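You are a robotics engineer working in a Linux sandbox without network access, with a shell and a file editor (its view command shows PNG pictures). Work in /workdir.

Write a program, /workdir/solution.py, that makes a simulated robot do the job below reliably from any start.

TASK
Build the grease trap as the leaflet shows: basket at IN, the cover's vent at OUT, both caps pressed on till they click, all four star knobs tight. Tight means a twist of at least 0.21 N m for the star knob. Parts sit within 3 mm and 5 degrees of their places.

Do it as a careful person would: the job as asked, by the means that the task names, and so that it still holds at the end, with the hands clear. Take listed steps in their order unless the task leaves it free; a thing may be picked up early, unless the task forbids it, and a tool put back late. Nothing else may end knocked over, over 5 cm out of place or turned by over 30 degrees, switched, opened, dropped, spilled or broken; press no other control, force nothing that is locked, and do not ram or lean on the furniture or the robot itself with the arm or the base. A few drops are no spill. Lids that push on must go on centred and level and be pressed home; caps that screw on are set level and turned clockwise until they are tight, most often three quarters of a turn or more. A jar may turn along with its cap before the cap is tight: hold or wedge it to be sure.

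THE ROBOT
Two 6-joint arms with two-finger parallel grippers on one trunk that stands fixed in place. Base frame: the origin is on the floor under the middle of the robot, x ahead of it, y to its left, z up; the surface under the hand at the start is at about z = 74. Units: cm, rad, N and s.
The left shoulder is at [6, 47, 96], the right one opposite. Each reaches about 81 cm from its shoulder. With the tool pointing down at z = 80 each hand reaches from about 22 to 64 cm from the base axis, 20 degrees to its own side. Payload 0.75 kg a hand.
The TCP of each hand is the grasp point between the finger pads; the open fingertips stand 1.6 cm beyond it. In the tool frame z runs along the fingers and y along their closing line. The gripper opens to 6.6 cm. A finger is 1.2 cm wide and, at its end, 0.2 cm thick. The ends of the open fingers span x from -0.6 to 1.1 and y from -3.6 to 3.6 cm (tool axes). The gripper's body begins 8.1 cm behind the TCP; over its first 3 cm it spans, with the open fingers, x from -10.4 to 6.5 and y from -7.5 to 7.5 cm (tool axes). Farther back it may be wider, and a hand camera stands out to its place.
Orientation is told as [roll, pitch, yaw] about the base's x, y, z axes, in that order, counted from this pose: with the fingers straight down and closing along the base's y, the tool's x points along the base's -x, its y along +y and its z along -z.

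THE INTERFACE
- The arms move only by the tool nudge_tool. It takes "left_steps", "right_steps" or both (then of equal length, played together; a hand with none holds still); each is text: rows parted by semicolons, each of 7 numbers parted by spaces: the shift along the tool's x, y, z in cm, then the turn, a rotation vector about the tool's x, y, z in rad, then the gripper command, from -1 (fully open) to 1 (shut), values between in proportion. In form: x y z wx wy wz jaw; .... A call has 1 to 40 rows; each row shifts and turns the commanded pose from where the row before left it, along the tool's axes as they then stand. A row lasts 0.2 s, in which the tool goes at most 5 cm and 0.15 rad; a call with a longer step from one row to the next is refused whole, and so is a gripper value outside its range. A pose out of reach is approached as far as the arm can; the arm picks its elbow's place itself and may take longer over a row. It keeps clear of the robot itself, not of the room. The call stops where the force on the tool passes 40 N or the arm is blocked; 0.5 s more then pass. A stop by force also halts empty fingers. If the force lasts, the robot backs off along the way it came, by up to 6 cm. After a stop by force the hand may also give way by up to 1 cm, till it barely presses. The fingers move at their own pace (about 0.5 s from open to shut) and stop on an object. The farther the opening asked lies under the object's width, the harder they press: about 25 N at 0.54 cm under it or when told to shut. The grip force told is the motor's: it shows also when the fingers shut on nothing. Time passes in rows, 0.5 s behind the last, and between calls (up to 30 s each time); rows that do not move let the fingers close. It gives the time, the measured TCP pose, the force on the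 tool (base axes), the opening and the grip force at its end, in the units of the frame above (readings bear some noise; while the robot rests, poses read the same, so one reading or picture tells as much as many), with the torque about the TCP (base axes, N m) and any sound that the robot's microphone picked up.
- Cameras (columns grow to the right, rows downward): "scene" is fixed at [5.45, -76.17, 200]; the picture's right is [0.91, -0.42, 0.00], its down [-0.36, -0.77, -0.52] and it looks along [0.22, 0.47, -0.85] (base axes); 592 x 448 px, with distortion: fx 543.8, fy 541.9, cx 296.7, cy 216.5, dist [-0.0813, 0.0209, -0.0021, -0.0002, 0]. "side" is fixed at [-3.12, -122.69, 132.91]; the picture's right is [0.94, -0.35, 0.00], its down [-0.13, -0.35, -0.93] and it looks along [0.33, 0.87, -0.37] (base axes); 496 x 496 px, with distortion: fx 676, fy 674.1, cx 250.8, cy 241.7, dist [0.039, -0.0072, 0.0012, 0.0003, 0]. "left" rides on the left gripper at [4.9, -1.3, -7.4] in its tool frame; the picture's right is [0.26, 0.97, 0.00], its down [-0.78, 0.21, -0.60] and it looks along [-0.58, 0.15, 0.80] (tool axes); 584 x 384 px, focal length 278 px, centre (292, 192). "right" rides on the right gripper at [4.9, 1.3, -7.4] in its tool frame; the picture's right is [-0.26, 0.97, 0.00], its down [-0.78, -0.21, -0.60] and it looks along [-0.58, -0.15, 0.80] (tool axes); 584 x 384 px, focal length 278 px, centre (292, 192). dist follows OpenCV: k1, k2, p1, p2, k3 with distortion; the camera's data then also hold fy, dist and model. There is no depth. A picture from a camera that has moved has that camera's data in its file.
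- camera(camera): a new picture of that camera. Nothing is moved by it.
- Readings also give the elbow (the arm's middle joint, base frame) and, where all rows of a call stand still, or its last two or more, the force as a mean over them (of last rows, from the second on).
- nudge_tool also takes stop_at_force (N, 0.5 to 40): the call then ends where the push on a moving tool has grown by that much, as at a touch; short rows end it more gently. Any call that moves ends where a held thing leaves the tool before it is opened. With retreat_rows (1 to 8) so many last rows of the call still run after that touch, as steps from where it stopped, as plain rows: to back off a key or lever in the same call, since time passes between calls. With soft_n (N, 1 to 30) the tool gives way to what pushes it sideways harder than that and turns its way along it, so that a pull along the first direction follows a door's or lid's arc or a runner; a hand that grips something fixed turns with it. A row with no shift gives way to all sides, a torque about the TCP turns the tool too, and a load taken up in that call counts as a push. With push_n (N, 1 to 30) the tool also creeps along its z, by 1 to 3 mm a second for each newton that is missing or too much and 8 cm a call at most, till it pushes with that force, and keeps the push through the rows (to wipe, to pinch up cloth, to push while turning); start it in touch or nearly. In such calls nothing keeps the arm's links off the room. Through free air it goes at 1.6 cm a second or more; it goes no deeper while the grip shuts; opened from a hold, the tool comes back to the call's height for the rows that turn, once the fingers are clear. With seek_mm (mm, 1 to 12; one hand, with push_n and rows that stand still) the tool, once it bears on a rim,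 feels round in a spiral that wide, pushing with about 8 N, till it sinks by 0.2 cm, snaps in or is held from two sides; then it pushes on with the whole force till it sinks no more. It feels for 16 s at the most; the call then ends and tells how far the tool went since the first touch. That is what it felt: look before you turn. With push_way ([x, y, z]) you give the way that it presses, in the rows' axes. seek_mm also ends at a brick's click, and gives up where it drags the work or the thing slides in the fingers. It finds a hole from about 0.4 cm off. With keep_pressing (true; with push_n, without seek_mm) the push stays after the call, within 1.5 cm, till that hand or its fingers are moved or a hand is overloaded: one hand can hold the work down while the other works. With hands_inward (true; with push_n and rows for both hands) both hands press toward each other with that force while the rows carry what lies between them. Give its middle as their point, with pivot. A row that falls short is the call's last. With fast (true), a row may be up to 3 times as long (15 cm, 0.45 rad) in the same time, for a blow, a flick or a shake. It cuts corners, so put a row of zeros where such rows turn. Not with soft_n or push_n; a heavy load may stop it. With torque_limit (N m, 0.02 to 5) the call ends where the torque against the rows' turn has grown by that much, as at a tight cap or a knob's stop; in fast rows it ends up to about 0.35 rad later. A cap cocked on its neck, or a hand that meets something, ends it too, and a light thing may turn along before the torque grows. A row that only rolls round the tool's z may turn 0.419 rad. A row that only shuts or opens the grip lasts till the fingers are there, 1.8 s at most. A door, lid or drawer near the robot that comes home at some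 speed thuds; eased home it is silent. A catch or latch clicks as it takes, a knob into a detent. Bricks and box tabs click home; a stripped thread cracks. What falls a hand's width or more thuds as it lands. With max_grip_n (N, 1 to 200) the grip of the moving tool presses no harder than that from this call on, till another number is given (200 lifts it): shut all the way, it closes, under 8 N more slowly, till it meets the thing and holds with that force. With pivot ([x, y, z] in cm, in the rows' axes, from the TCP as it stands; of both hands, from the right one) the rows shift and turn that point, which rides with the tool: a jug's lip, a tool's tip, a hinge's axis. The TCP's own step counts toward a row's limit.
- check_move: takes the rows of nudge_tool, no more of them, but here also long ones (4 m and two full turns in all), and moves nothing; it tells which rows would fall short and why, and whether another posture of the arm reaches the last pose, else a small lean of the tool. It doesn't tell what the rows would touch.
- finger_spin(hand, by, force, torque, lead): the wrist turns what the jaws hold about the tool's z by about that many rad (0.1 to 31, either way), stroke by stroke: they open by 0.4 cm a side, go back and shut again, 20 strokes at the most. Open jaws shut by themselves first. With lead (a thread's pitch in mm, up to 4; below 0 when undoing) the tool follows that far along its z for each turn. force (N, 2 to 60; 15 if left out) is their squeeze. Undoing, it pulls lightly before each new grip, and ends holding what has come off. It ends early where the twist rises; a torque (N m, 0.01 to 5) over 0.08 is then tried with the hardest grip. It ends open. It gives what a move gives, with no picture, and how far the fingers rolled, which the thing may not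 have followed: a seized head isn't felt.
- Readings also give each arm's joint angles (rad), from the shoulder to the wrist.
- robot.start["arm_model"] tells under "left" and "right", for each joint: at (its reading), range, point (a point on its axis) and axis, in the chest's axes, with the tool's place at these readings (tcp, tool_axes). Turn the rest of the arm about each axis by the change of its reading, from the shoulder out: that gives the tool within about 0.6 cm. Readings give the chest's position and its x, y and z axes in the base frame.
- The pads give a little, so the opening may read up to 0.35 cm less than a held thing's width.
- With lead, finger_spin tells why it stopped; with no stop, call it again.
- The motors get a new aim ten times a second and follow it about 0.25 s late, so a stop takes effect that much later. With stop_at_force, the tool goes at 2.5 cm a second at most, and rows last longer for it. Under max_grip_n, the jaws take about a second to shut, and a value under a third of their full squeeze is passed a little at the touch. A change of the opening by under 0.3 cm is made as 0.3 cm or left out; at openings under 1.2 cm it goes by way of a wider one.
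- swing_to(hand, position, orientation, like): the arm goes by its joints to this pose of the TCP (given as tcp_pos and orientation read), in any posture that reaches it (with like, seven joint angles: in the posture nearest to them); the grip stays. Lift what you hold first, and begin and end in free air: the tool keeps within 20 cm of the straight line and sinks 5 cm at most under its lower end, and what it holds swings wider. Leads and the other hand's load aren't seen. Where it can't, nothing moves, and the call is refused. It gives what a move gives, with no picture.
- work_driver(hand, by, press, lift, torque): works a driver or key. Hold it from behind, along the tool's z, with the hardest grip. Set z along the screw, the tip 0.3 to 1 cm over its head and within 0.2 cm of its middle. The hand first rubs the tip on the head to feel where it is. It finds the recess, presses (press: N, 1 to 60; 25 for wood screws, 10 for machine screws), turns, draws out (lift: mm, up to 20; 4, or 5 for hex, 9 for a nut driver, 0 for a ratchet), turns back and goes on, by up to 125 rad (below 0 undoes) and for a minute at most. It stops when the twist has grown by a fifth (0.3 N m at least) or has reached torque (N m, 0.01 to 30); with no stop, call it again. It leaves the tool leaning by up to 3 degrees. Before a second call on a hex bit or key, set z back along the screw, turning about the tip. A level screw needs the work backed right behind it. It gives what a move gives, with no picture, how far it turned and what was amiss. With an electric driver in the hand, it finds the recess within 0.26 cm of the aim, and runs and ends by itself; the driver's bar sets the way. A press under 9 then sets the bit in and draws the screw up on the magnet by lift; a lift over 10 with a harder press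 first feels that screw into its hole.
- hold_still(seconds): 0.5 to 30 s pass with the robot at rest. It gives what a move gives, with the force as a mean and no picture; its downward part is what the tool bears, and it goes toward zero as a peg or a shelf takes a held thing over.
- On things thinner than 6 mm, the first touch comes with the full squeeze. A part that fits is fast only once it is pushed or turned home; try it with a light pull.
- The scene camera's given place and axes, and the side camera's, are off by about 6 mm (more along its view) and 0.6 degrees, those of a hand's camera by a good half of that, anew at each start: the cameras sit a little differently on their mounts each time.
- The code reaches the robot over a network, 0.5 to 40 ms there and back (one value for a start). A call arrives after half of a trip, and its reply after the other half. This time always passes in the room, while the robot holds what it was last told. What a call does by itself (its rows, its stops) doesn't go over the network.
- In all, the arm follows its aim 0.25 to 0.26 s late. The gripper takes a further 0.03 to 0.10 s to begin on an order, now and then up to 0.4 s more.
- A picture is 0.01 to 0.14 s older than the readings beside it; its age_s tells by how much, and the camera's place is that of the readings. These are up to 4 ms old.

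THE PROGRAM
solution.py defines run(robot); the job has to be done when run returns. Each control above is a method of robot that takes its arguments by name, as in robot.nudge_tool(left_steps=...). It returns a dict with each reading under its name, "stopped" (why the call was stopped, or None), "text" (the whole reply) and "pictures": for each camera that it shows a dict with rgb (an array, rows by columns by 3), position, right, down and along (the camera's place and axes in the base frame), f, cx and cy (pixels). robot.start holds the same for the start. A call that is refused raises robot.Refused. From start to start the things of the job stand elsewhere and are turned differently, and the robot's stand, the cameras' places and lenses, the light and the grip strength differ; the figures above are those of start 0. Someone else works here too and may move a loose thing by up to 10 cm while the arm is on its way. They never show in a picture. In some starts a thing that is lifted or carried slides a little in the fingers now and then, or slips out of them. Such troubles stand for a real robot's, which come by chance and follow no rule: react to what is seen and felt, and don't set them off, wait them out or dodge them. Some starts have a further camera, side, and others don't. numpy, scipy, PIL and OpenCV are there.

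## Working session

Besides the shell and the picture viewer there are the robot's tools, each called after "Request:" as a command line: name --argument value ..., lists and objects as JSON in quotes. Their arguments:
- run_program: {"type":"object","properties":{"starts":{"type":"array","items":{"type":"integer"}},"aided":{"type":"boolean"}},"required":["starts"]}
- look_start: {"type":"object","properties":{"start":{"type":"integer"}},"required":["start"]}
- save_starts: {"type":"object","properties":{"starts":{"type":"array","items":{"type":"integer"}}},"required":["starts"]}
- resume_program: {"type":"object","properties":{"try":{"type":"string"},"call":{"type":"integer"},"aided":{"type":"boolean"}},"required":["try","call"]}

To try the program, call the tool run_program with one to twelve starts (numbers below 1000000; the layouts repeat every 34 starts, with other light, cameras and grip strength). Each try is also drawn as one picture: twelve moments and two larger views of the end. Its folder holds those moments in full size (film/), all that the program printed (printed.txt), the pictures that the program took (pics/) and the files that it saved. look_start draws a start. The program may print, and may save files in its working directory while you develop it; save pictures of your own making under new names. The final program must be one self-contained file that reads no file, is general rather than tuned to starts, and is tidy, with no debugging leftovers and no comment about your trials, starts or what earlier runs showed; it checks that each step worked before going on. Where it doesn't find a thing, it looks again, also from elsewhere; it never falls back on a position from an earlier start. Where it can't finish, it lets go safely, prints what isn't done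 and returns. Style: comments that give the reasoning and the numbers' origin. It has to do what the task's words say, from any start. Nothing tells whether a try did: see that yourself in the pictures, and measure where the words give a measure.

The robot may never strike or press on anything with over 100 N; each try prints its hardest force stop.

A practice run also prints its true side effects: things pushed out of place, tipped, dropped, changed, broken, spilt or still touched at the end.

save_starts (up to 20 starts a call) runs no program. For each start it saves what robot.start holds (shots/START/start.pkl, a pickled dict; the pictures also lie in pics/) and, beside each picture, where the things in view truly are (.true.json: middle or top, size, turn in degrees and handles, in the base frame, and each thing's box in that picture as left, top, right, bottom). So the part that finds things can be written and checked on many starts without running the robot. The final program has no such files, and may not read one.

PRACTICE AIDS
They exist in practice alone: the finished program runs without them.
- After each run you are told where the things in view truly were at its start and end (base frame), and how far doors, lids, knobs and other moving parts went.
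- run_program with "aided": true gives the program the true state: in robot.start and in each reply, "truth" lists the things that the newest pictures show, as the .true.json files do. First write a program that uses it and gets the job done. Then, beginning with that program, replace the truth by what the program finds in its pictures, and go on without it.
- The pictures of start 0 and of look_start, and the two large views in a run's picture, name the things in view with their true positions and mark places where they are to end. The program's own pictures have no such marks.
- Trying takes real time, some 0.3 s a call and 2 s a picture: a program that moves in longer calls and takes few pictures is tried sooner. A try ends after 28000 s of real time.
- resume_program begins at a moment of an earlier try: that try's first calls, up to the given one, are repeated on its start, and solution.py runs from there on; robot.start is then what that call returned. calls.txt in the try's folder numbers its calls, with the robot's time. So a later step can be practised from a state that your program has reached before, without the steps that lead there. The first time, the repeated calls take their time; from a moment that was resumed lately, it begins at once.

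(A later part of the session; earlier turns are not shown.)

```bash
cd /workdir; cat dev/m7_find.py dev/m8_world.py
```

```text
from m6_calib import *
# ======================================================================================
# Finding: a part's colour tells where it is, its outline how it lies, its edges the exact pose.
# ======================================================================================


def rest_poses(shape, turns):
    """The ways in which a shape with this many like sides can lie on the plane z = 0."""
    grid = shape.middle + shape.half * np.random.default_rng(0).uniform(-1, 1, (20000, 3))
    weight = grid[shape.depth(grid) > 0].mean(0)
    planes = ConvexHull(shape.corners).equations
    heights = -(planes[:, :3] @ weight + planes[:, 3])
    downs, poses = [], []
    for k in np.argsort(heights):
        down = planes[k, :3]
        # It stays on a face if its centre of weight is over that face, or all but.
        if ((planes[:, :3] @ (weight + heights[k] * down) + planes[:, 3]).max() < 0.02
                and all(down @ rot(Z * n * 2 * np.pi / turns) @ d < 0.97 for d in downs for n in range(turns))):
            downs.append(down)
            axis = unit(np.cross(down, -Z)) if abs(down[2]) < 0.9999 else X
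            poses.append(frame(rot(axis * np.arccos(np.clip(-down[2], -1, 1))), -planes[k, 3] * Z))
    return poses


class Kind:
    """What a sort of thing looks like. It is the same after 1 / turns of a turn about its z."""

    def __init__(self, name, colour, turns, tumbles=True, painted=None):
        self.name, self.colour, self.turns, self.shape = name, colour, turns, SHAPES[name]
        self.rests = rest_poses(self.shape, turns) if tumbles else [np.eye(4)]
        self.bodies = [solid.corners for solid in self.shape.solids]
        self.painted = painted or self.bodies
        # For keeping clear of other things: points 1.2 cm apart on its edges, and 2.5 cm apart in between.
        grids = np.vstack([list(product(*(np.linspace(a, b, int((b - a) / 2.5) + 2) for a, b in zip(c.min(0), c.max(0)))))
                           for c in self.bodies])
        points = np.vstack([self.shape.points, grids[self.shape.depth(grids) > -0.01]])
        self.balls = np.pad(points[np.unique(np.floor(points / 1.2), axis=0, return_index=True)[1]], ((0, 0), (0, 1)))


def rack_slot(k):
    return shift(RACK_SLOTS[k], 7.5, 0.8)


RACK_STAND = shift(-8.0, -9.0, 2.0)
PLATES = ("weir plate", "weir plate", "scum plate", "scum plate")       # as they come in the rack
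SHAPES["full rack"] = joined([(SHAPES["rack"], np.eye(4)),
                              *((SHAPES[name], rack_slot(k)) for k, name in enumerate(PLATES))], 0.7)
KINDS = {kind.name: kind for kind in (
    Kind("tank", "blue", 1, False, [solid.corners for solid in (box(-13, 13, -8, 8, 0, RIM),
                                                                 box(-13, 13, -9.9, 9.9, RIM - 0.4, RIM))]),
    Kind("closed tank", "blue", 1, False), Kind("cover", "blue", 1, False),
    Kind("full rack", "yellow", 1, False, [solid.corners for solid in SHAPES["full rack"].solids[-6:]]),
    Kind("rack", "plywood", 1, False), Kind("board", "plywood", 2, False),
    Kind("basket", "orange", 2), Kind("weir plate", "pale", 2), Kind("scum plate", "yellow", 2),
    Kind("inlet pipe", "grey", 2), Kind("outlet tee", "dark", 1), Kind("star knob", "dark", 6),
    Kind("rodding cap", "red", 12), Kind("vent cap", "green", 12))}


def in_work_area(points):
    """The hands reach no farther; the leaflet and the box of cloths with their like colours lie beyond."""
    return (points[..., 0] > 20) & (points[..., 0] < 77) & (np.abs(points[..., 1]) < 72)


def colours(view):
    """Masks by colour ratios, which neither shade nor exposure changes. The limits lie midway between the
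    kit's colours; the greys are told from the table's wood as this picture shows it."""
    r, g, b = np.log(cv2.GaussianBlur(view.rgb, (0, 0), 0.8) + 10).transpose(2, 0, 1)
    red, blue, warm, value = r - g, b - g, r - b, view.rgb.mean(2)
    masks = {"blue": binary_fill_holes(warm < -0.2),            # tank and cover bear white labels
             "green": (red < -0.2) & (blue < -0.2), "red": (red > 0.5) & (blue > -0.35 * red),
             "orange": (red > 0.33) & (blue < -0.3 * red) & (blue > -1.9 * red),
             "yellow": (red > 0) & (blue < -0.5) & (blue < -2.3 * red)}
    spots = view.on_plane(np.indices(value.shape)[::-1].transpose(1, 2, 0), TABLE)
    wood = view.free & in_work_area(spots) & (warm > 0.15) & (warm < 0.65) & (red > 0) & (value > 60)
    tone, light = (np.percentile(warm[wood], 40), np.percentile(value[wood], 60)) if wood.any() else (0.25, 180)
    wood &= (warm > 0.62 * tone) & (value > 0.6 * light)
    wood = cv2.morphologyEx(wood.astype(np.uint8), cv2.MORPH_OPEN, np.ones((5, 5), np.uint8))
    table = np.zeros_like(wood)                 # the floor beyond it is grey as well
    if wood.any():
        cv2.fillConvexPoly(table, cv2.convexHull(cv2.findNonZero(wood)), 1)
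        masks["plywood"] = (wood > 0) & (cv2.blur(blue, (5, 5)) < np.percentile(blue[wood > 0], 75) - 0.07)
    masks["table"] = table > 0
    plain = masks["table"] & (warm > -0.2) & (red > -0.2) & (red < 0.3)
    masks["grey"] = plain & ((warm < 0.45 * tone) | (warm < 0.9 * tone) & (value < 0.58 * light))
    masks["dark"], masks["pale"] = masks["grey"] & (value < 0.8 * light), masks["grey"] & (value > 0.6 * light)
    return masks


class Outlines:
    """Where a picture has a kind's colour, and where it would if the thing were there."""

    def __init__(self, view, kind, others):
        self.view, self.kind = view, kind
        if view.colours is None:
            view.colours = colours(view)
        solids = [apply(T, solid.corners) for shape, T in others for solid in shape.solids
                  if np.ptp(solid.corners, axis=0)[:2].min() < 27]         # things lie on the boards, not behind
        self.known = view.free & (cv2.dilate(view.silhouette(solids), np.ones((5, 5), np.uint8)) == 0)
        if kind.colour in ("dark", "grey", "pale"):
            self.known &= view.colours["table"]
        self.mask = self.known & view.colours.get(kind.colour, False)

    def match(self, T):
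        """The share of the outline at T that can be seen, and how well this and the colour cover each other."""
        outline = self.view.silhouette([apply(T, corners) for corners in self.kind.painted])
        rim = 2 * int(0.2 * np.sqrt(outline.sum())) + 1
        around = cv2.dilate(outline, np.ones((rim, rim), np.uint8)) > 0
        seen = self.known & (outline > 0)
        return seen.sum() / max(outline.sum(), 1), (seen & self.mask).sum() / max((seen | around & self.mask).sum(), 1)

    def guesses(self, near=None):
        """For each patch of colour, the poses at rest whose outlines match it best."""
        view, kind = self.view, self.kind
        corners = np.vstack(kind.painted)
        middle, radius = (corners.min(0) + corners.max(0)) / 2, norm(np.ptp(corners, axis=0)) / 2
        floor = TABLE + (0.0 if kind.name.endswith(("tank", "rack", "board")) else 0.4)
        rests = [(n, turn(Z * yaw) @ rest) for n, rest in enumerate(kind.rests)
                 for yaw in np.arange(0, 2 * np.pi / (kind.turns if abs(rest[2, 2]) > 0.99 else 1) - 0.01, np.pi / 12)]
        joined = cv2.dilate(self.mask.astype(np.uint8), np.ones((31, 31) if kind.colour == "plywood" else (3, 3)))
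        count, labels, stats, centres = cv2.connectedComponentsWithStats(joined)
        for k in 1 + np.argsort(-stats[1:, cv2.CC_STAT_AREA]):
            spot = view.on_plane(centres[k], floor + apply(kind.rests[0], middle)[2])
            size = radius * view.f[0] / ((spot - view.pose[:3, 3]) @ view.pose[:3, 2])
            blob = self.mask & (labels == k)
            if (not in_work_area(spot) or not 0.25 * size ** 2 < blob.sum() < 9 * size ** 2 or size < 5
                    or near is not None and norm(spot[:2] - near[:2]) > radius + 2):
                continue
            # Patch and outlines are drawn at a scale that makes the thing 40 pixels across.
            scale = 20 / size
            warp = np.c_[scale * np.eye(2), 48 - scale * centres[k]]
            patch, known = (cv2.warpAffine(cv2.GaussianBlur(a.astype(np.float32), (0, 0), 0.4 / scale), warp, (97, 97))
                            for a in (blob, self.known))
            scored = []
            for n, rest in rests:
                height = floor + apply(rest, middle)[2]
                at = view.on_plane(centres[k], height) - rest[:3, :3] @ middle
                outline = np.zeros((61, 61), np.uint8)
                for body in kind.painted:
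                    pixels = (view.project(body @ rest[:3, :3].T + at) - centres[k]) * scale + 30
                    cv2.fillConvexPoly(outline, cv2.convexHull(np.rint(16 * pixels).astype(np.int32)), 1, shift=4)
                both, seen = (cv2.matchTemplate(a, outline.astype(np.float32), cv2.TM_CCORR) for a in (patch, known))
                overlaps = both / (seen + patch.sum() - both + 0.1 * (outline.sum() - seen))
                for _ in range(4 if blob.sum() > 1.15 * outline.sum() / scale ** 2 else 1):     # two things as one patch
                    _, overlap, _, best = cv2.minMaxLoc(overlaps)
                    cv2.circle(overlaps, best, 4, 0, -1)
                    at = view.on_plane(centres[k] + (np.array(best) - 18) / scale, height) - rest[:3, :3] @ middle
                    scored.append((overlap, n, frame(rest[:3, :3], at)))
            scored.sort(key=lambda entry: -entry[0])
            room = [10] if len(kind.rests) == 1 else [2] * len(kind.rests)
            for overlap, n, T in scored:
                if room[n] and overlap > max(0.3, 0.78 * scored[0][0]):
                    room[n] -= 1
                    yield T


def find(kind, views, others, near=None, hint=None):
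    """The best fit of a thing of this kind, none of the others, that the first view shows; or None.
    `near` limits the search to that place, and `hint` is a pose to try besides those at rest."""
    view, best = views[0], None
    outlines = Outlines(view, kind, others)
    cov = spread(0.3 + 0.05 * kind.shape.radius, 0.4, 7 if len(kind.rests) > 1 else 1, 7)
    if view.arm is None:
        cov = cov + spread(0.8, 0.5, 0.7, 0)
    elif not view.arm.calibrated:
        cov = cov + spread(2, 2, 4, 0)
    for T in [*([] if hint is None else [hint]), *outlines.guesses(near)]:
        found = fit(kind.shape, T, cov, views, others, keep=2)
        if found and found.count > 25:
            seen, overlap = outlines.match(found.pose)
            # A small round part looks much the same from all sides; it is more likely to stand than to lie.
            found.merit = found.share * overlap ** 0.5 * min(seen / 0.6, 1) * (1 if tilt_of(found.pose) < 0.5 else 0.87)
            if found.share > 0.35 and seen > 0.35 and overlap > 0.35 and (best is None or found.merit > best.merit):
                best = found
    return best
from m7_find import *
# ======================================================================================
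# The world: where everything is, how to look at it, and how to get there without touching anything.
# ======================================================================================
PARKED = np.array([-0.9, -0.35, 2.0, 0, 1.3, 0])        # beside the table, out of the other arm's way
ABOUT_FACE = turn(np.pi * Z)
FARTHEST = 80.0                                         # the leaflet and the box of cloths stand beyond this x


class Thing:
    def __init__(self, name, pose):
        self.name, self.kind, self.shape, self.pose = name, copy(KINDS[name]), SHAPES[name], pose
        self.seat = None                        # its pose in the tank's frame, once it is built in
        self.misses = []                        # grasps that have failed on it
        self.clicked = False

    @property
    def middle(self):
        return apply(self.pose, self.shape.middle)


class World:
    def __init__(self, robot):
        self.robot = robot
        self.arms = self.left, self.right = Arm(robot, "left"), Arm(robot, "right")
        self.calibration = Calibration(self.arms)
        self.things, self.pieces, self.tank, self.scene = [], [], None, None
        self.table = self.stations = self.station_costs = None
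        self.floor = TABLE + 18                 # till all has been seen, stay well above the tank's height

    def other(self, arm):
        return self.right if arm is self.left else self.left

    def named(self, *names):
        return [thing for thing in self.things if thing.name in names]

    def others(self, *without):
        """Shapes and poses of the things, but for these."""
        for arm in self.arms:
            if arm.held:
                arm.held.pose = arm.tool @ arm.hold
        return [(thing.shape, thing.pose) for thing in self.things if thing not in without]

    def set_tank(self, pose):
        self.tank.pose = pose
        for thing in self.things:
            if thing.seat is not None:
                thing.pose = pose @ thing.seat

    def absorb(self, part):
        """A finished part counts as a piece of the tank; its bright edges help to see where that stands."""
        self.things.remove(part)
        self.pieces.append(part)
        if part.name == "cover":                # only the pipes' plates stay in sight
            self.things[0] = self.tank = Thing("closed tank", self.tank.pose)
            self.pieces = [piece for piece in self.pieces if piece.name in FITTINGS]
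        bare = SHAPES[self.tank.name]
        self.tank.shape = self.tank.kind.shape = joined(
            [(bare, np.eye(4)), *((piece.shape, piece.seat) for piece in self.pieces)], bare.pitch)

    # ---- keeping clear ----

    def gaps(self, balls, things, floor=None):
        """How far each ball stays from the table and from these things, told up to 3 cm."""
        points, radii = balls[..., :3].reshape(-1, 3), balls[..., 3].ravel()
        gaps = np.minimum(points[:, 2] - radii - (self.floor if floor is None else floor), 3.0)
        for shape, T in things:
            local = apply(inv(T), points)
            near = np.flatnonzero((np.abs(local - shape.middle) - shape.half).max(1) - radii < gaps)
            gaps[near] = np.minimum(gaps[near], -shape.depth(local[near]) - radii[near])
        return gaps.reshape(balls.shape[:-1])

    def room(self, arm, path):
        """The least gap at each posture. The other arm is given 2 cm more than the things."""
        balls, partner = arm.balls(path), self.other(arm)
        gaps = self.gaps(balls, self.others(arm.held)).min(1)
        return np.minimum(gaps, between(balls, partner.balls([partner.q])[0]) - 2)

    def route(self, arm, goal):
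        """A free way by the joints to this posture, rising as little as it has to at either end; or None."""
        def raised(q, height):
            T = shift(height * Z) @ chain(arm.side, q)[0]
            inward = unit((arm.shoulder - T[:3, 3]) * [1, 1, 0])
            poses = np.array([shift(cm * inward) @ T for cm in range(25)])
            return arm.joints(poses[np.argmax(arm.margin(poses) > 0)]) if height else q

        start, best = arm.q, (-1.0, None)
        for up, down in sorted(product((0, 4, 8, 13, 19), repeat=2), key=sum):
            corners = [start, raised(start, up), raised(goal, down), goal]
            path = np.vstack([start, *(np.linspace(a, b, int(np.abs((b - a) * [55, 55, 45, 20, 20, 8]).max() / 1.5) + 2)[1:]
                                       for a, b in zip(corners, corners[1:]))])
            balls = arm.balls(path)
            way = np.r_[0, np.cumsum(np.linalg.norm(np.diff(balls[..., :3], axis=0), axis=2).max(1))]
            gaps = self.room(arm, path)
            # The arm cuts corners by about 1 cm, so ask for 2.2; the ends may be tighter, and open up from there.
            needs = np.minimum(2.2, np.minimum(min(gaps[0], 0.7 * gaps[0]) + 0.08 * way,
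                                               min(gaps[-1], 0.7 * gaps[-1]) + 0.08 * (way[-1] - way)))
            out = balls[..., 0].max(1)
            spare = min((gaps - needs).min(), max(FARTHEST, out[0] + 1, out[-1] + 1) - out.max())
            if spare > -0.05:
                return path[1:]
            if spare > best[0] and gaps[1:-1].min() > min(0.2, gaps[0], gaps[-1]):
                best = spare, path[1:]
        return best[1]

    def go(self, arm, goal):
        """Take the arm to a posture or a pose of its tool."""
        goal = arm.joints(goal) if goal.ndim == 2 else goal
        path = self.route(arm, goal)
        if path is None and np.abs(self.other(arm).q - PARKED).max() > 0.2 and not self.other(arm).held:
            self.go(self.other(arm), PARKED)
            path = self.route(arm, goal)
        if path is None:
            raise Setback(f"no free way for the {arm.name} arm")
        if not arm.follow(path, pace=3.0 if arm.held else 4.0):
            raise Setback(f"the {arm.name} arm was stopped: {arm.reply['stopped']}")

    # ---- looking ----

    def picture(self, arm):
        view, partner = arm.picture(), self.other(arm)
        balls = partner.balls([partner.q])[0]
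        view.blank_balls(balls[balls[:, 3] > 0] + [0, 0, 0, 0.15])
        return view

    def look(self, arm, spot, distance, cost, target=None, keep_off=None):
        """Go to the free viewpoint with the least cost(ways of looking, postures), and take a picture."""
        poses = arm.viewpoints(spot, distance)
        eyes, postures = (poses @ arm.mount)[:, :3, 3], arm.joints(poses)
        costs = cost(unit(spot - eyes), postures) + 0.25 * (np.abs(postures - arm.q) * [1, 1, 1, 1, 1, 0.4]).max(1)
        costs += np.maximum(np.abs(postures[:, 3]) - 1.2, 0)            # a forearm that is rolled far sticks out
        for shape, T in self.others(target, self.other(arm).held):
            costs += 2 * (shape.entry(apply(inv(T), spot), apply(inv(T), eyes)) < 1)
        arm.jaw = OPEN
        for k in np.argsort(costs)[:150]:
            if (self.room(arm, postures[[k]])[0] > 2.0 and arm.balls(postures[[k]])[..., 0].max() < FARTHEST - 4
                    and (keep_off is None or between(arm.balls(postures[[k]]), keep_off)[0] > 4.5)):
                self.go(arm, postures[k])
                return self.picture(arm)
        raise Setback(f"the {arm.name} hand has no place to look from")

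    def look_down(self, arm, spot, distance, target=None, unlike=None):
        """Look from above, or from 30 degrees aside of an earlier view, which tells the distance."""
        def cost(ways, _):
            lean = np.arccos(-ways[:, 2])
            if unlike is None:
                return lean
            return 0.6 * lean + 2 * np.maximum(0.55 - np.arccos(np.clip(ways @ unit(spot - unlike.pose[:3, 3]), -1, 1)), 0)
        return self.look(arm, spot, distance, cost, target)

    def sweep(self, arms, around):
        """Pictures of the table by these arms, beginning with the parts of it that lie nearest to a point."""
        spots = [(arm, np.array([x, -arm.side * y, TABLE + 1])) for arm in arms
                 for x in (38, 60) for y in (3, 26, 50)]
        for arm, spot in sorted(spots, key=lambda entry: norm(entry[1] - around)):
            try:
                self.make_way(arm, spot)
                yield self.look_down(arm, spot, 40)
            except Setback as setback:
                print(f"a look is left out: {setback}")

    def make_way(self, arm, spot):
        """Park the other arm if it is about this spot."""
        partner = self.other(arm)
        if not partner.held and norm((partner.tool[:3, 3] - spot)[:2]) < 42:
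            self.go(partner, PARKED)

    # ---- the first look round ----

    def calibrate(self):
        """Find the tank, and let both arms look at it out of six postures that differ as much as they can."""
        for arm in self.arms:
            arm.follow(np.linspace(arm.q, PARKED, 12)[1:], pace=4.5)
        shape, middle = SHAPES["tank"], np.array([48, 0, TABLE + 7])
        self.scene = View(self.robot.camera(camera="scene")["pictures"]["scene"])
        for view in concat([self.scene], self.sweep(self.arms, middle)):
            found = find(KINDS["tank"], [view], [])
            if found and found.share > 0.4:
                break
        else:
            raise Setback("the tank is nowhere to be seen")
        mark = None
        for arm in self.arms:
            used, seen = [], 0

            def cost(ways, postures):
                apart = [np.linalg.norm((postures - q) * [2, 2, 2, 1, 1.5, 0.7], axis=1) for q in used]
                return np.arccos(-ways[:, 2]) - (np.min(apart, 0) if used else 0) + (np.abs(postures[:, 5]) > 2.2)

            self.go(self.other(arm), PARKED)
            while seen < 6:
                if len(used) > 14:
                    raise Setback(f"the {arm.name} camera does not make out the tank")
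                if mark is None:
                    mark = self.calibration.add_mark(shape, level(found.pose, STAND), spread(2.5, 0.15, 0.1, 4))
                    votes = 0
                view = self.look(arm, apply(mark.pose, 7 * Z), 37, cost)
                used.append(arm.q)
                found = self.calibration.look_for(mark, view)
                if found and found.share > 0.33:
                    # Only the ribs and the cradle tell IN from OUT, so all pictures vote on that.
                    same, other = (fit(shape, found.pose @ way, spread(0.3, 0.3, 0.5, 0.5), [view])
                                   for way in (np.eye(4), ABOUT_FACE))
                    votes += same.score - other.score
                    if other.score > same.score:
                        same = other
                        same.pose = other.pose @ ABOUT_FACE
                    self.calibration.add(mark, view, same)
                    seen += 1
                elif found := find(KINDS["tank"], [view], []):      # it has been moved
                    mark = None
            arm.calibrated = True
        self.tank = Thing("tank", mark.pose if votes > 0 else mark.pose @ ABOUT_FACE)
        self.things = [self.tank]

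    def survey(self, arm, names):
        """Look over this arm's side of the table till one thing has been found for each name."""
        views, names = [], list(names)
        for view in self.sweep([arm], np.array([45, -40 * arm.side, TABLE])):
            views.append(view)
            if len(views) < 4:
                continue
            for name in list(names):
                large = SHAPES[name].radius > 15
                fits = [find(KINDS[name], [v], self.others()) for v in views + [self.scene] * int(large)]
                for found in sorted(filter(None, fits), key=lambda f: -f.merit):
                    pose = self.verify(arm, KINDS[name], found.pose, views)
                    if pose is not None:
                        self.add(name, pose)
                        names.remove(name)
                        break
            if not names:
                break
        return names

    def verify(self, arm, kind, pose, views):
        """A thing's pose from all the views, or None. A small thing fits many a dark edge, so two have to show it."""
        others, large = self.others(), kind.shape.radius > 15
        for again in (False, True):
            if again:
                views.append(self.look_down(arm, apply(pose, kind.shape.middle), 36))
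            found = fit(kind.shape, pose, spread(1.3, 0.4, 1, 2) if large else spread(0.5, 0.5, 6, 5), views, others)
            if not found or found.share < 0.38:
                return None
            if large or sum(min(Outlines(view, kind, others).match(found.pose)) > 0.35 for view in views) > 1:
                return found.pose

    def look_round(self):
        """Find the whole kit. Each half comes on a board of its own; what is not there is sought on the other side."""
        self.calibrate()
        missing = self.survey(self.right, ["full rack", "basket", "outlet tee"])
        missing = self.survey(self.left, ["cover", "board", "rodding cap", "vent cap", *["star knob"] * 4, *missing])
        for arm in (self.right, self.left):
            missing = missing and self.survey(arm, missing)
        if set(missing) - {"board"}:
            raise Setback(f"not found: {', '.join(missing)}")
        self.floor = TABLE
        self.outline_table()

    def outline_table(self):
        """The table is sure to be under all that lies on it; the boards keep 4 cm from its edge."""
        points = [apply(thing.pose, thing.shape.solids[0].corners * 1.2) for thing in self.named("rack", "board")]
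        self.table = ConvexHull(np.vstack([*points, *(thing.middle for thing in self.things)])[:, :2]).equations

    def add(self, name, pose):
        if name != "full rack":
            self.things.append(Thing(name, level(pose) if name == "board" else pose))
            return
        rack = level(pose)
        new = [Thing("inlet pipe", rack @ RACK_STAND), *(Thing(n, rack @ rack_slot(k)) for k, n in enumerate(PLATES))]
        self.things += [Thing("rack", rack), *new]


def between(balls, fixed):
    """For each set of balls, its least gap to the fixed ones. The fingers' many small balls are thinned out."""
    balls, fixed = (b[..., (b.reshape(-1, *b.shape[-2:])[0, :, 3] > 1) | (np.arange(b.shape[-2]) % 5 == 0), :]
                    for b in (balls, fixed))
    apart = np.linalg.norm(balls[..., None, :3] - fixed[:, :3], axis=-1) - balls[..., None, 3] - fixed[:, 3]
    return apart.min((-1, -2))


def level(T, z=TABLE):
    """The nearest pose that stands on the table."""
    return flat(T[0, 3], T[1, 3], z, yaw_of(T))
```

```bash
cd /workdir; cat dev/m9_plan.py dev/ma_station.py
```

```text
from m8_world import *
# ======================================================================================
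# Planning: which grasp serves both where a part lies and where it has to go, and where the tank should stand.
# ======================================================================================
BACK = 4.5                                      # the hand comes in and leaves along its fingers, from this far


class Step:
    """A part and its seat in the tank's frame. Counted from there upward, it first meets its guides at `mouth`
    and is clear of the tank at `clear`. A knob is turned clockwise by `twist` to start its thread."""

    def __init__(self, name, x, y, z, mouth, clear, twist=0.0):
        self.name, self.seat, self.mouth, self.clear = name, shift(x, y, z), mouth, clear
        self.turns = [np.eye(4), turn(-twist * Z)] if twist else [np.eye(4)]
        count = 12 if twist else KINDS[name].turns
        self.seats = np.array([self.seat @ turn(Z * k * 2 * np.pi / count) for k in range(count)])


# In the leaflet's order.
STEPS = [Step("basket", CRADLE, 0, 0.2, 12.6, 14.3),
         *(Step(name, x, 0, 0.2, 12.6, 15.0) for name, x in zip(("weir plate", "scum plate") * 2, SLOTS)),
         Step("inlet pipe", -NOTCH, 0, 6.2, 6.6, 8.4), Step("outlet tee", NOTCH, 0, 6.2, 6.6, 13.0),
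         Step("rodding cap", VENT, 0, 10.1, 0.7, 4.0), Step("cover", 0, 0, RIM, 1.4, 3.5),
         *(Step("star knob", x, y, RIM + LID, 0.9, 2.8, twist=0.6) for x, y in STUDS),
         Step("vent cap", VENT, 0, RIM + 0.85, 1.0, 2.8)]


def pinches(points, closings, along, width, most, beyond=(0.0,), cost=0.0):
    """Grasps that close on a point along one of these axes. The fingers point `along`, leaned by up to `most`
    degrees round the closing axis, and the point lies so many cm beyond the TCP. The first of each is best."""
    grasps = []
    for point, closing, lean, depth, s in product(points, closings, np.arange(-most, most + 1, 7.5), beyond, BOTH):
        z = rot(closing * lean * DEG) @ along
        grasps.append((frame(np.c_[np.cross(s * closing, z), s * closing, z], point - depth * z), width,
                       cost + 0.06 * norm(np.subtract(point, points[0])) + 0.6 * abs(depth - beyond[0])))
    return grasps


def bar_pinches(points, across, width, height, beyond):
    """Grasps on a level bar. For more reach the hand may roll round the bar and pinch it corner to corner."""
    rolls = [(roll, rot(np.cross(across, Z) * roll)) for roll in np.array([0, -10, 10, -20, 20, -30, 30]) * DEG]
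    return [grasp for roll, R in rolls
            for grasp in pinches(points, [R @ across], R @ -Z, width * np.cos(roll) + height * abs(np.sin(roll)),
                                 45, [beyond], 2.5 * abs(roll))]


def round_z(count, start=0.0):
    return [rot(Z * (start + k * np.pi / count)) @ X for k in range(count)]


class Grasps:
    """Tool poses in a part's frame, with the width that the fingers meet and what speaks against each."""

    def __init__(self, name, grasps, spare=1.5):
        poses, widths, costs = (np.array(column) for column in zip(*grasps))
        openings = np.minimum(widths + spare, OPEN)
        balls = np.array([placed(hand_balls(opening), pose) for opening, pose in zip(openings, poses)])
        gaps = -SHAPES[name].depth(balls[..., :3].reshape(-1, 3)).reshape(len(poses), -1) - balls[..., 3]
        free = gaps.min(1) > 0.2                # the open hand has to fit round the part itself
        self.poses, self.widths, self.costs, self.openings, self.balls = (
            a[free] for a in (poses, widths, costs, openings, balls))


TOP_EDGE = pinches([(0, y, 11.3) for y in (0, -2, 2, -4, 4)], [X], -Z, 0.4, 45, [0.2])
GRASPS = {
    "tank": Grasps("tank", [grasp for x, y in product(BOTH, BOTH)
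                            for grasp in pinches([(x * NOTCH, y * 4.9, 11.6)], [X], -Z, 0.3, 30, [0.2])], 1.8),
    "closed tank": Grasps("closed tank", pinches([(0, 0, RIM + 3.5)], [Y], -Z, 1.36, 45)),
    "basket": Grasps("basket", bar_pinches([(0, y, 11.25) for y in (0, -2, 2)], X, 1.2, 1.1, 0.3)),
    "weir plate": Grasps("weir plate", TOP_EDGE, 1.4),
    "scum plate": Grasps("scum plate", TOP_EDGE, 1.4),
    "inlet pipe": Grasps("inlet pipe", pinches([(0, y, 5.5) for y in (0, -1, 1)], [X], -Z, 1.1, 45, [0.7, 1.0])
                         + pinches([(x, 0, 2.6) for x in (-1.8, 1.8)], [Y], -Z, 3.2, 180, [0.3, 0.9], 0.6)),
    "outlet tee": Grasps("outlet tee",
                         pinches([(RISER, 0, z) for z in (2.6, 3.6, 1.0)], [Y], -Z, 3.2, 180, [0.2, 0.8])
                         + pinches([(0, y, 5.5) for y in (0, -1.6, 1.6)], [X], -Z, 1.1, 90, [0.7])
                         + pinches([(RISER, 0, z) for z in (-1.0, -3.0)], round_z(8), -Z, 3.2, 180, [0.5], 0.3)),
    "rodding cap": Grasps("rodding cap", pinches([(0, 0, 1.55)], round_z(6), -Z, 3.66, 45, [0.9, 1.15])),
    "vent cap": Grasps("vent cap", pinches([(0, 0, 0.95)], round_z(6), -Z, 2.84, 45, [0.9, 1.1, 1.3])),
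    "star knob": Grasps("star knob", pinches([(0, 0, 1.1)], round_z(3, np.pi / 6), -Z, 2.75, 45, [0.8, 1.0, 1.2])),
    "cover": Grasps("cover", bar_pinches([(0.1, 0, 3.5)], Y, 1.36, 1.05, 0.0)),
}


class Planner(World):
    def grasp_costs(self, arm, thing, poses, rise, chosen=None):
        """For a thing at each of these poses, the cost of each grasp as far as the arm's reach decides:
        it has to come in along the fingers and to rise this far. Infinite where it cannot."""
        grasps = GRASPS[thing.name]
        tools = poses[:, None] @ grasps.poses[slice(None) if chosen is None else chosen]
        lean = np.arccos(np.clip(-tools[..., 2, 2], -1, 1))
        costs = np.full(lean.shape, np.inf)
        steep = lean < 58 * DEG
        tools = tools[steep]
        margin = np.min([arm.margin(T) for T in (tools, tools @ shift(-BACK * Z), shift(rise * Z) @ tools)], 0)
        costs[steep] = np.where(margin > 0.02, 0.9 * lean[steep] ** 2 + 2.5 * np.maximum(0.3 - margin, 0)
                                + 0.04 * np.abs(arm.joints(tools)[:, 5]), np.inf)
        return costs

    def crowding(self, thing, pose, chosen, others):
        """What it costs that the open hand comes near to other things in these grasps; infinite if it meets one."""
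        grasps = GRASPS[thing.name]
        balls = placed(grasps.balls[chosen].reshape(-1, 4), pose).reshape(len(chosen), -1, 4)
        back = np.pad(-(pose @ grasps.poses[chosen])[:, None, :3, 2], ((0, 0), (0, 0), (0, 1)))
        gaps = self.gaps(np.concatenate([balls + cm * back for cm in (0, 1.5, BACK)], 1), others)
        return np.where(gaps.min(1) > 0.08, 12 * (np.maximum(1 - gaps, 0) ** 2).mean(1), np.inf)

    def usable(self, arm, thing, poses, rise, chosen=None):
        """The whole cost of each grasp for the thing at each of these poses."""
        costs, others = self.grasp_costs(arm, thing, poses, rise, chosen), self.others(thing)
        index = np.arange(costs.shape[1]) if chosen is None else np.asarray(chosen)
        for pose, row in zip(poses, costs):
            reached = np.flatnonzero(np.isfinite(row))
            if len(reached):
                row[reached] += self.crowding(thing, pose, index[reached], others)
        return costs

    def rise_for(self, thing):
        """How far a thing has to be lifted to come free."""
        heights = np.arange(1.5, 15, 1.0)
        gaps = self.gaps(placed(thing.kind.balls, np.array([shift(h * Z) @ thing.pose for h in heights])),
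                         self.others(thing)).min(1)
        return heights[np.argmax(gaps > min(0.9, gaps.max() - 0.01))]

    def own_costs(self, thing):
        """What speaks against each grasp in itself, and for being like one that has failed."""
        grasps = GRASPS[thing.name]
        return grasps.costs + sum(1.5 * np.exp(-np.linalg.norm(grasps.poses - grasps.poses[k], axis=(1, 2)) ** 2 / 2)
                                  for k in thing.misses)

    def choose(self, step, without=()):
        """The loose part for a step that is easiest to take."""
        def cost(thing):
            return min((self.usable(arm, thing, thing.pose[None], 3.0)[0] + self.own_costs(thing)).min()
                       for arm in self.arms)

        loose = [thing for thing in self.named(step.name) if thing.seat is None and thing not in without]
        return min(loose, key=cost) if len(loose) > 1 else loose[0]

    def plan(self, thing, step):
        """The next move of a part: (arm, grasp, pose to put it at, whether that is its seat in the tank).
        Where no grasp serves at both ends, the part is first set down so that it can be taken anew."""
        own, goals, best = self.own_costs(thing), self.tank.pose @ step.seats, (np.inf,)
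        takes = {arm: self.usable(arm, thing, thing.pose[None], self.rise_for(thing))[0] + own for arm in self.arms}
        puts = {arm: 1.5 * np.max([self.usable(arm, thing, goals @ way, step.clear) for way in step.turns], 0)
                for arm in self.arms}
        for arm in self.arms:
            costs = takes[arm] + puts[arm]
            goal, grasp = np.unravel_index(np.argmin(costs), costs.shape)
            best = min(best, (costs[goal, grasp], arm, grasp, goals[goal], True), key=lambda plan: plan[0])
        if best[0] > 2.6 and "plate" not in thing.name:             # a plate does not stand by itself
            best = min(best, self.plan_stop(thing, takes, {arm: puts[arm].min(0) + own for arm in self.arms}),
                       key=lambda plan: plan[0])
        if best[0] > 9:
            raise Setback(f"no grasp reaches the {thing.name} and its place")
        return best[1:]

    def resting_places(self, thing):
        """Poses in which a thing would lie steadily: on the table, on one board or on the cover."""
        kind, others = thing.kind, self.others(thing)
        rests = [rest for rest in kind.rests if abs(tilt_of(rest) - 58 * DEG) < 0.04 or abs(rest[2, 1]) > 0.9
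                 ] if thing.name == "outlet tee" else [np.eye(4)]
        turned = np.array([turn(Z * yaw) @ rest for rest in rests
                           for yaw in np.arange(0, 2 * np.pi / kind.turns - 0.01, np.pi / 6)])
        pitch = 3.0 if kind.shape.radius > 3 else 2.0
        poses = []
        for support in [None, *self.named("rack", "board", "closed tank")]:
            if support:
                top = support.shape.solids[0].corners.max(0)
                cells = np.mgrid[-top[0]:top[0]:pitch, -top[1]:top[1]:pitch, top[2]:top[2] + 1]
                spots = apply(support.pose, cells.reshape(3, -1).T)
            else:
                spots = np.mgrid[25:62:pitch, -60:60:pitch, TABLE:TABLE + 1].reshape(3, -1).T
            for spot in spots:
                at = shift(spot) @ turned
                points = placed(kind.balls, at)[..., :3] - spot
                feet = spot + np.where(points[..., 2:] < 0.4, points, 0) * (0.2 if thing.name == "cover" else 1)
                if support:
                    inside = (top[:2] - np.abs(apply(inv(support.pose), feet)[..., :2])).min(-1)
                else:
                    inside = np.min([self.on_table(feet), *(-board.shape.depth(
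                        apply(inv(board.pose), feet + 0.4 * Z).reshape(-1, 3)).reshape(len(at), -1)
                        for board in self.named("rack", "board"))], 0)
                poses += list(at[inside.min(1) > 1.0])
        poses = np.array(poses)
        balls = placed(kind.balls, poses)       # its underside is raised, so that the support does not count
        balls[..., 2] = np.maximum(balls[..., 2], balls[..., 2].min(1, keepdims=True) + 1.5)
        return poses[self.gaps(balls, others).min(1) > 1.3]

    def on_table(self, points):
        """How far points lie inside the part of the table that is known for sure: where things have lain."""
        return -(points[..., :2] @ self.table[:, :2].T + self.table[:, 2]).max(-1)

    def plan_stop(self, thing, takes, puts):
        """The best place to set a thing down between a grasp that takes it and one that builds it in."""
        places, best = self.resting_places(thing), (np.inf,)
        for first, second in product(takes, puts):
            pairs = [(arm, costs, np.argsort(costs)[:min(60, np.isfinite(costs).sum())])
                     for arm, costs in ((first, takes[first]), (second, puts[second]))]
            if not len(places) or not all(len(chosen) for _, _, chosen in pairs):
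                continue
            hopes = sum((self.grasp_costs(arm, thing, places, 3.0, chosen) + costs[chosen]).min(1)
                        for arm, costs, chosen in pairs) + 0.01 * np.linalg.norm(places[:, :3, 3] - thing.middle, axis=1)
            for k in np.argsort(hopes)[:40]:
                if hopes[k] + 1.0 < best[0]:
                    down, up = (self.usable(arm, thing, places[[k]], 3.0, chosen)[0] + costs[chosen]
                                for arm, costs, chosen in pairs)
                    best = min(best, (down.min() + up.min() + 1.0, first, pairs[0][2][np.argmin(down)], places[k], False),
                               key=lambda plan: plan[0])
        return best
from m9_plan import *
# ======================================================================================
# Stations. Neither arm reaches all over the tank from above, so the tank is drawn to where they do.
# ======================================================================================
UPRIGHT_REACH = 56.5                            # from the shoulder, for a hand that turns a knob without leaning


def level_poses(places):
    """Poses on the table for rows of x, y and yaw."""
    poses = np.tile(np.eye(4), (len(places), 1, 1))
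    poses[:, :3, :3] = Rotation.from_rotvec(np.outer(places[:, 2], Z)).as_matrix()
    poses[:, :3, 3] = np.c_[places[:, :2], np.full(len(places), STAND)]
    return poses


def place_of(T):
    return np.array([T[0, 3], T[1, 3], yaw_of(T)])


def haul(a, b):
    """How far the tank's ends travel between places."""
    return np.linalg.norm((b - a)[..., :2], axis=-1) + 13 * np.abs(wrap((b - a)[..., 2]))


class Stations(Planner):
    def leeway(self, places):
        """How far the tank at these places is from meeting a loose thing, or from leaving the table."""
        points = np.vstack([apply(thing.pose, thing.kind.balls[:, :3]) for thing in self.things
                            if thing is not self.tank and thing.seat is None])
        points = points[np.abs(points[:, 1]) < 36]
        half = np.c_[np.where(points[:, 2] > TABLE + 6, 15.6, 13), np.where(points[:, 2] > TABLE + 11, 9.9, 8)]
        poses = level_poses(places)
        gaps = [(np.abs((points - part[:, None, :3, 3]) @ part[:, :3, :2]) - half).max(2).min(1)
                for part in np.array_split(poses, len(poses) // 200 + 1)]
        feet = placed(np.array([(x * 13, y * 8, 0, 0) for x, y in product(BOTH, BOTH)], float), poses)
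        return np.minimum(np.concatenate(gaps) - 1.2, self.on_table(feet).min(1) + 1.0)

    def rate_stations(self):
        """List the places where the tank can stand, and what each step would cost with the tank there."""
        places = np.mgrid[33:60:1.5, -14:17:1.5, -np.pi:np.pi - 0.01:np.pi / 18].reshape(3, -1).T
        self.stations = places[self.leeway(places) > 0]
        things = []
        for step in STEPS:
            things.append(self.choose(step, things))
        self.station_costs = np.array([self.rate(thing, step) for thing, step in zip(things, STEPS)]).T

    def rate(self, thing, step):
        poses = level_poses(self.stations)
        grasps, turns, seats = GRASPS[thing.name], thing.kind.turns, poses @ step.seat
        reach = np.min([np.linalg.norm(seats[:, :2, 3] - arm.shoulder[:2], axis=1) for arm in self.arms], 0)
        turning = (thing.name == "star knob") * np.interp(reach - UPRIGHT_REACH, (-2, 0, 0.1), (0, 0.3, 3.0))
        if thing.seat is not None:
            return 4 * turning
        alike = np.array([thing.pose @ turn(Z * k * 2 * np.pi / turns) for k in range(turns)])
        own = grasps.costs + self.crowding(thing, self.tank.pose @ step.seat, np.arange(len(grasps.costs)),
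                                           [(self.tank.shape, self.tank.pose)])
        fitting, best = np.flatnonzero(own < own.min() + (0.01 if turns > 2 else 2)), np.inf
        for arm in self.arms:
            takes = self.usable(arm, thing, alike, self.rise_for(thing)).min(0)
            # A part can be set down and taken anew, but there is little room for that where both arms reach.
            detour = np.inf if "plate" in thing.name else 2.5 if np.isfinite(takes).any() and thing.name != "cover" else 5
            takes = own[fitting] + np.minimum(takes[fitting], detour)
            good = np.argsort(takes)[:80]
            puts = np.vstack([self.grasp_costs(arm, thing, part, step.clear, fitting[good])
                              for part in np.array_split(seats, 8)])
            best = np.minimum(best, (1.5 * puts + takes[good]).min(1))
        beside = (np.abs(((thing.middle - poses[:, :3, 3])[:, None] @ poses[:, :3, :2])[:, 0]) - (13, 9.9)).max(1)
        best += 0.1 * np.maximum(9 - beside, 0) * (thing.middle[2] < TABLE + 8)        # the hand needs room by the part
        return np.minimum(best + turning, 12)

    def best_station(self, costs):
        """Where the tank should go for steps with these costs, with at most one more move to come; None to stay."""
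        def effort(a, b):
            return 1.3 + 0.03 * haul(a, b)

        places, here, totals = self.stations, place_of(self.tank.pose), costs.sum(1)
        for k in range(1, costs.shape[1]):
            tails = costs[:, k:].sum(1)
            later = np.argsort(tails)[:30]
            totals = np.minimum(totals, costs[:, :k].sum(1) + (effort(places[:, None], places[later]) + tails[later]).min(1))
        nearest, best = np.argmin(haul(here, places)), np.argmin(totals + effort(here, places))
        if haul(here, places[nearest]) > 3 or totals[best] + effort(here, places[best]) < totals[nearest]:
            return places[best]

    def station_for(self, thing, step, test):
        """The best station for a part's step at which the test raises no setback; None if the tank is there."""
        costs, here = self.station_costs[:, STEPS.index(step):].copy(), self.tank.pose
        costs[:, 0] = self.rate(thing, step)
        for _ in range(8):
            goal = self.best_station(costs)
            self.set_tank(here if goal is None else level_poses(goal[None])[0])
            try:
                test()
                return goal
            except Setback as setback:
                costs[haul(place_of(self.tank.pose), self.stations) < 6, 0] += 8
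                reason = setback
            finally:
                self.set_tank(here)
        raise reason

    def way_to(self, goal):
        """Places of the tank, a cm apart, that lead to the goal: straight, or with a turn at a roomy spot."""
        here, ways = place_of(self.tank.pose), []
        for angle in wrap(goal[2] - here[2]) + np.array([-2 * np.pi, 0, 2 * np.pi]):
            end = np.r_[goal[:2], here[2] + angle]
            spots = np.mgrid[38:57:2.0, -10:13:2.0].reshape(2, -1).T
            if abs(angle) < 4.5:
                ways += [[here, end]] + [[here, np.r_[spot, here[2]], np.r_[spot, end[2]], end] for spot in spots]

        def filled(corners, every):
            return np.vstack([here, *(np.linspace(a, b, int(norm((b - a) * [1, 1, 13]) / every) + 2)[1:]
                                      for a, b in zip(corners, corners[1:]))])

        def cost(corners):
            places = filled(corners, 2.5)
            return (np.linalg.norm(np.diff(places, axis=0) * [1, 1, 13], axis=1).sum()
                    + 30 * np.maximum(0.5 - self.leeway(places), 0).sum())

        return filled(min(ways, key=cost), 1.0)

    def best_pinch(self, thing, poses):
        """The arm and grasp that draw a thing farthest along these poses, and through how many of them."""
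        loose = [(other.shape, other.pose) for other in self.things if other is not thing and other.seat is None]
        best = (-np.inf,)
        for arm in self.arms:
            first = self.usable(arm, thing, poses[:1], 0)[0] + self.own_costs(thing)
            chosen = np.flatnonzero(np.isfinite(first))
            if len(chosen):
                costs = self.grasp_costs(arm, thing, poses, 0, chosen)
                costs += [self.crowding(thing, pose, chosen, loose) for pose in poses]
                # Each cm gained is worth a little, and arriving saves a new grasp.
                worth = (0.06 * np.arange(len(poses)) + (np.arange(len(poses)) == len(poses) - 1))[:, None]
                worth = worth - np.maximum.accumulate(costs) - 0.3 * first[chosen]
                worth[:min(3, len(poses) - 1)] = -np.inf
                last, k = np.unravel_index(np.argmax(worth), worth.shape)
                best = max(best, (worth[last, k], arm, chosen[k], last + 1), key=lambda pinch: pinch[0])
        if best[0] == -np.inf:
            raise Setback(f"neither hand can draw the {thing.name} on")
        return best[1:]
```

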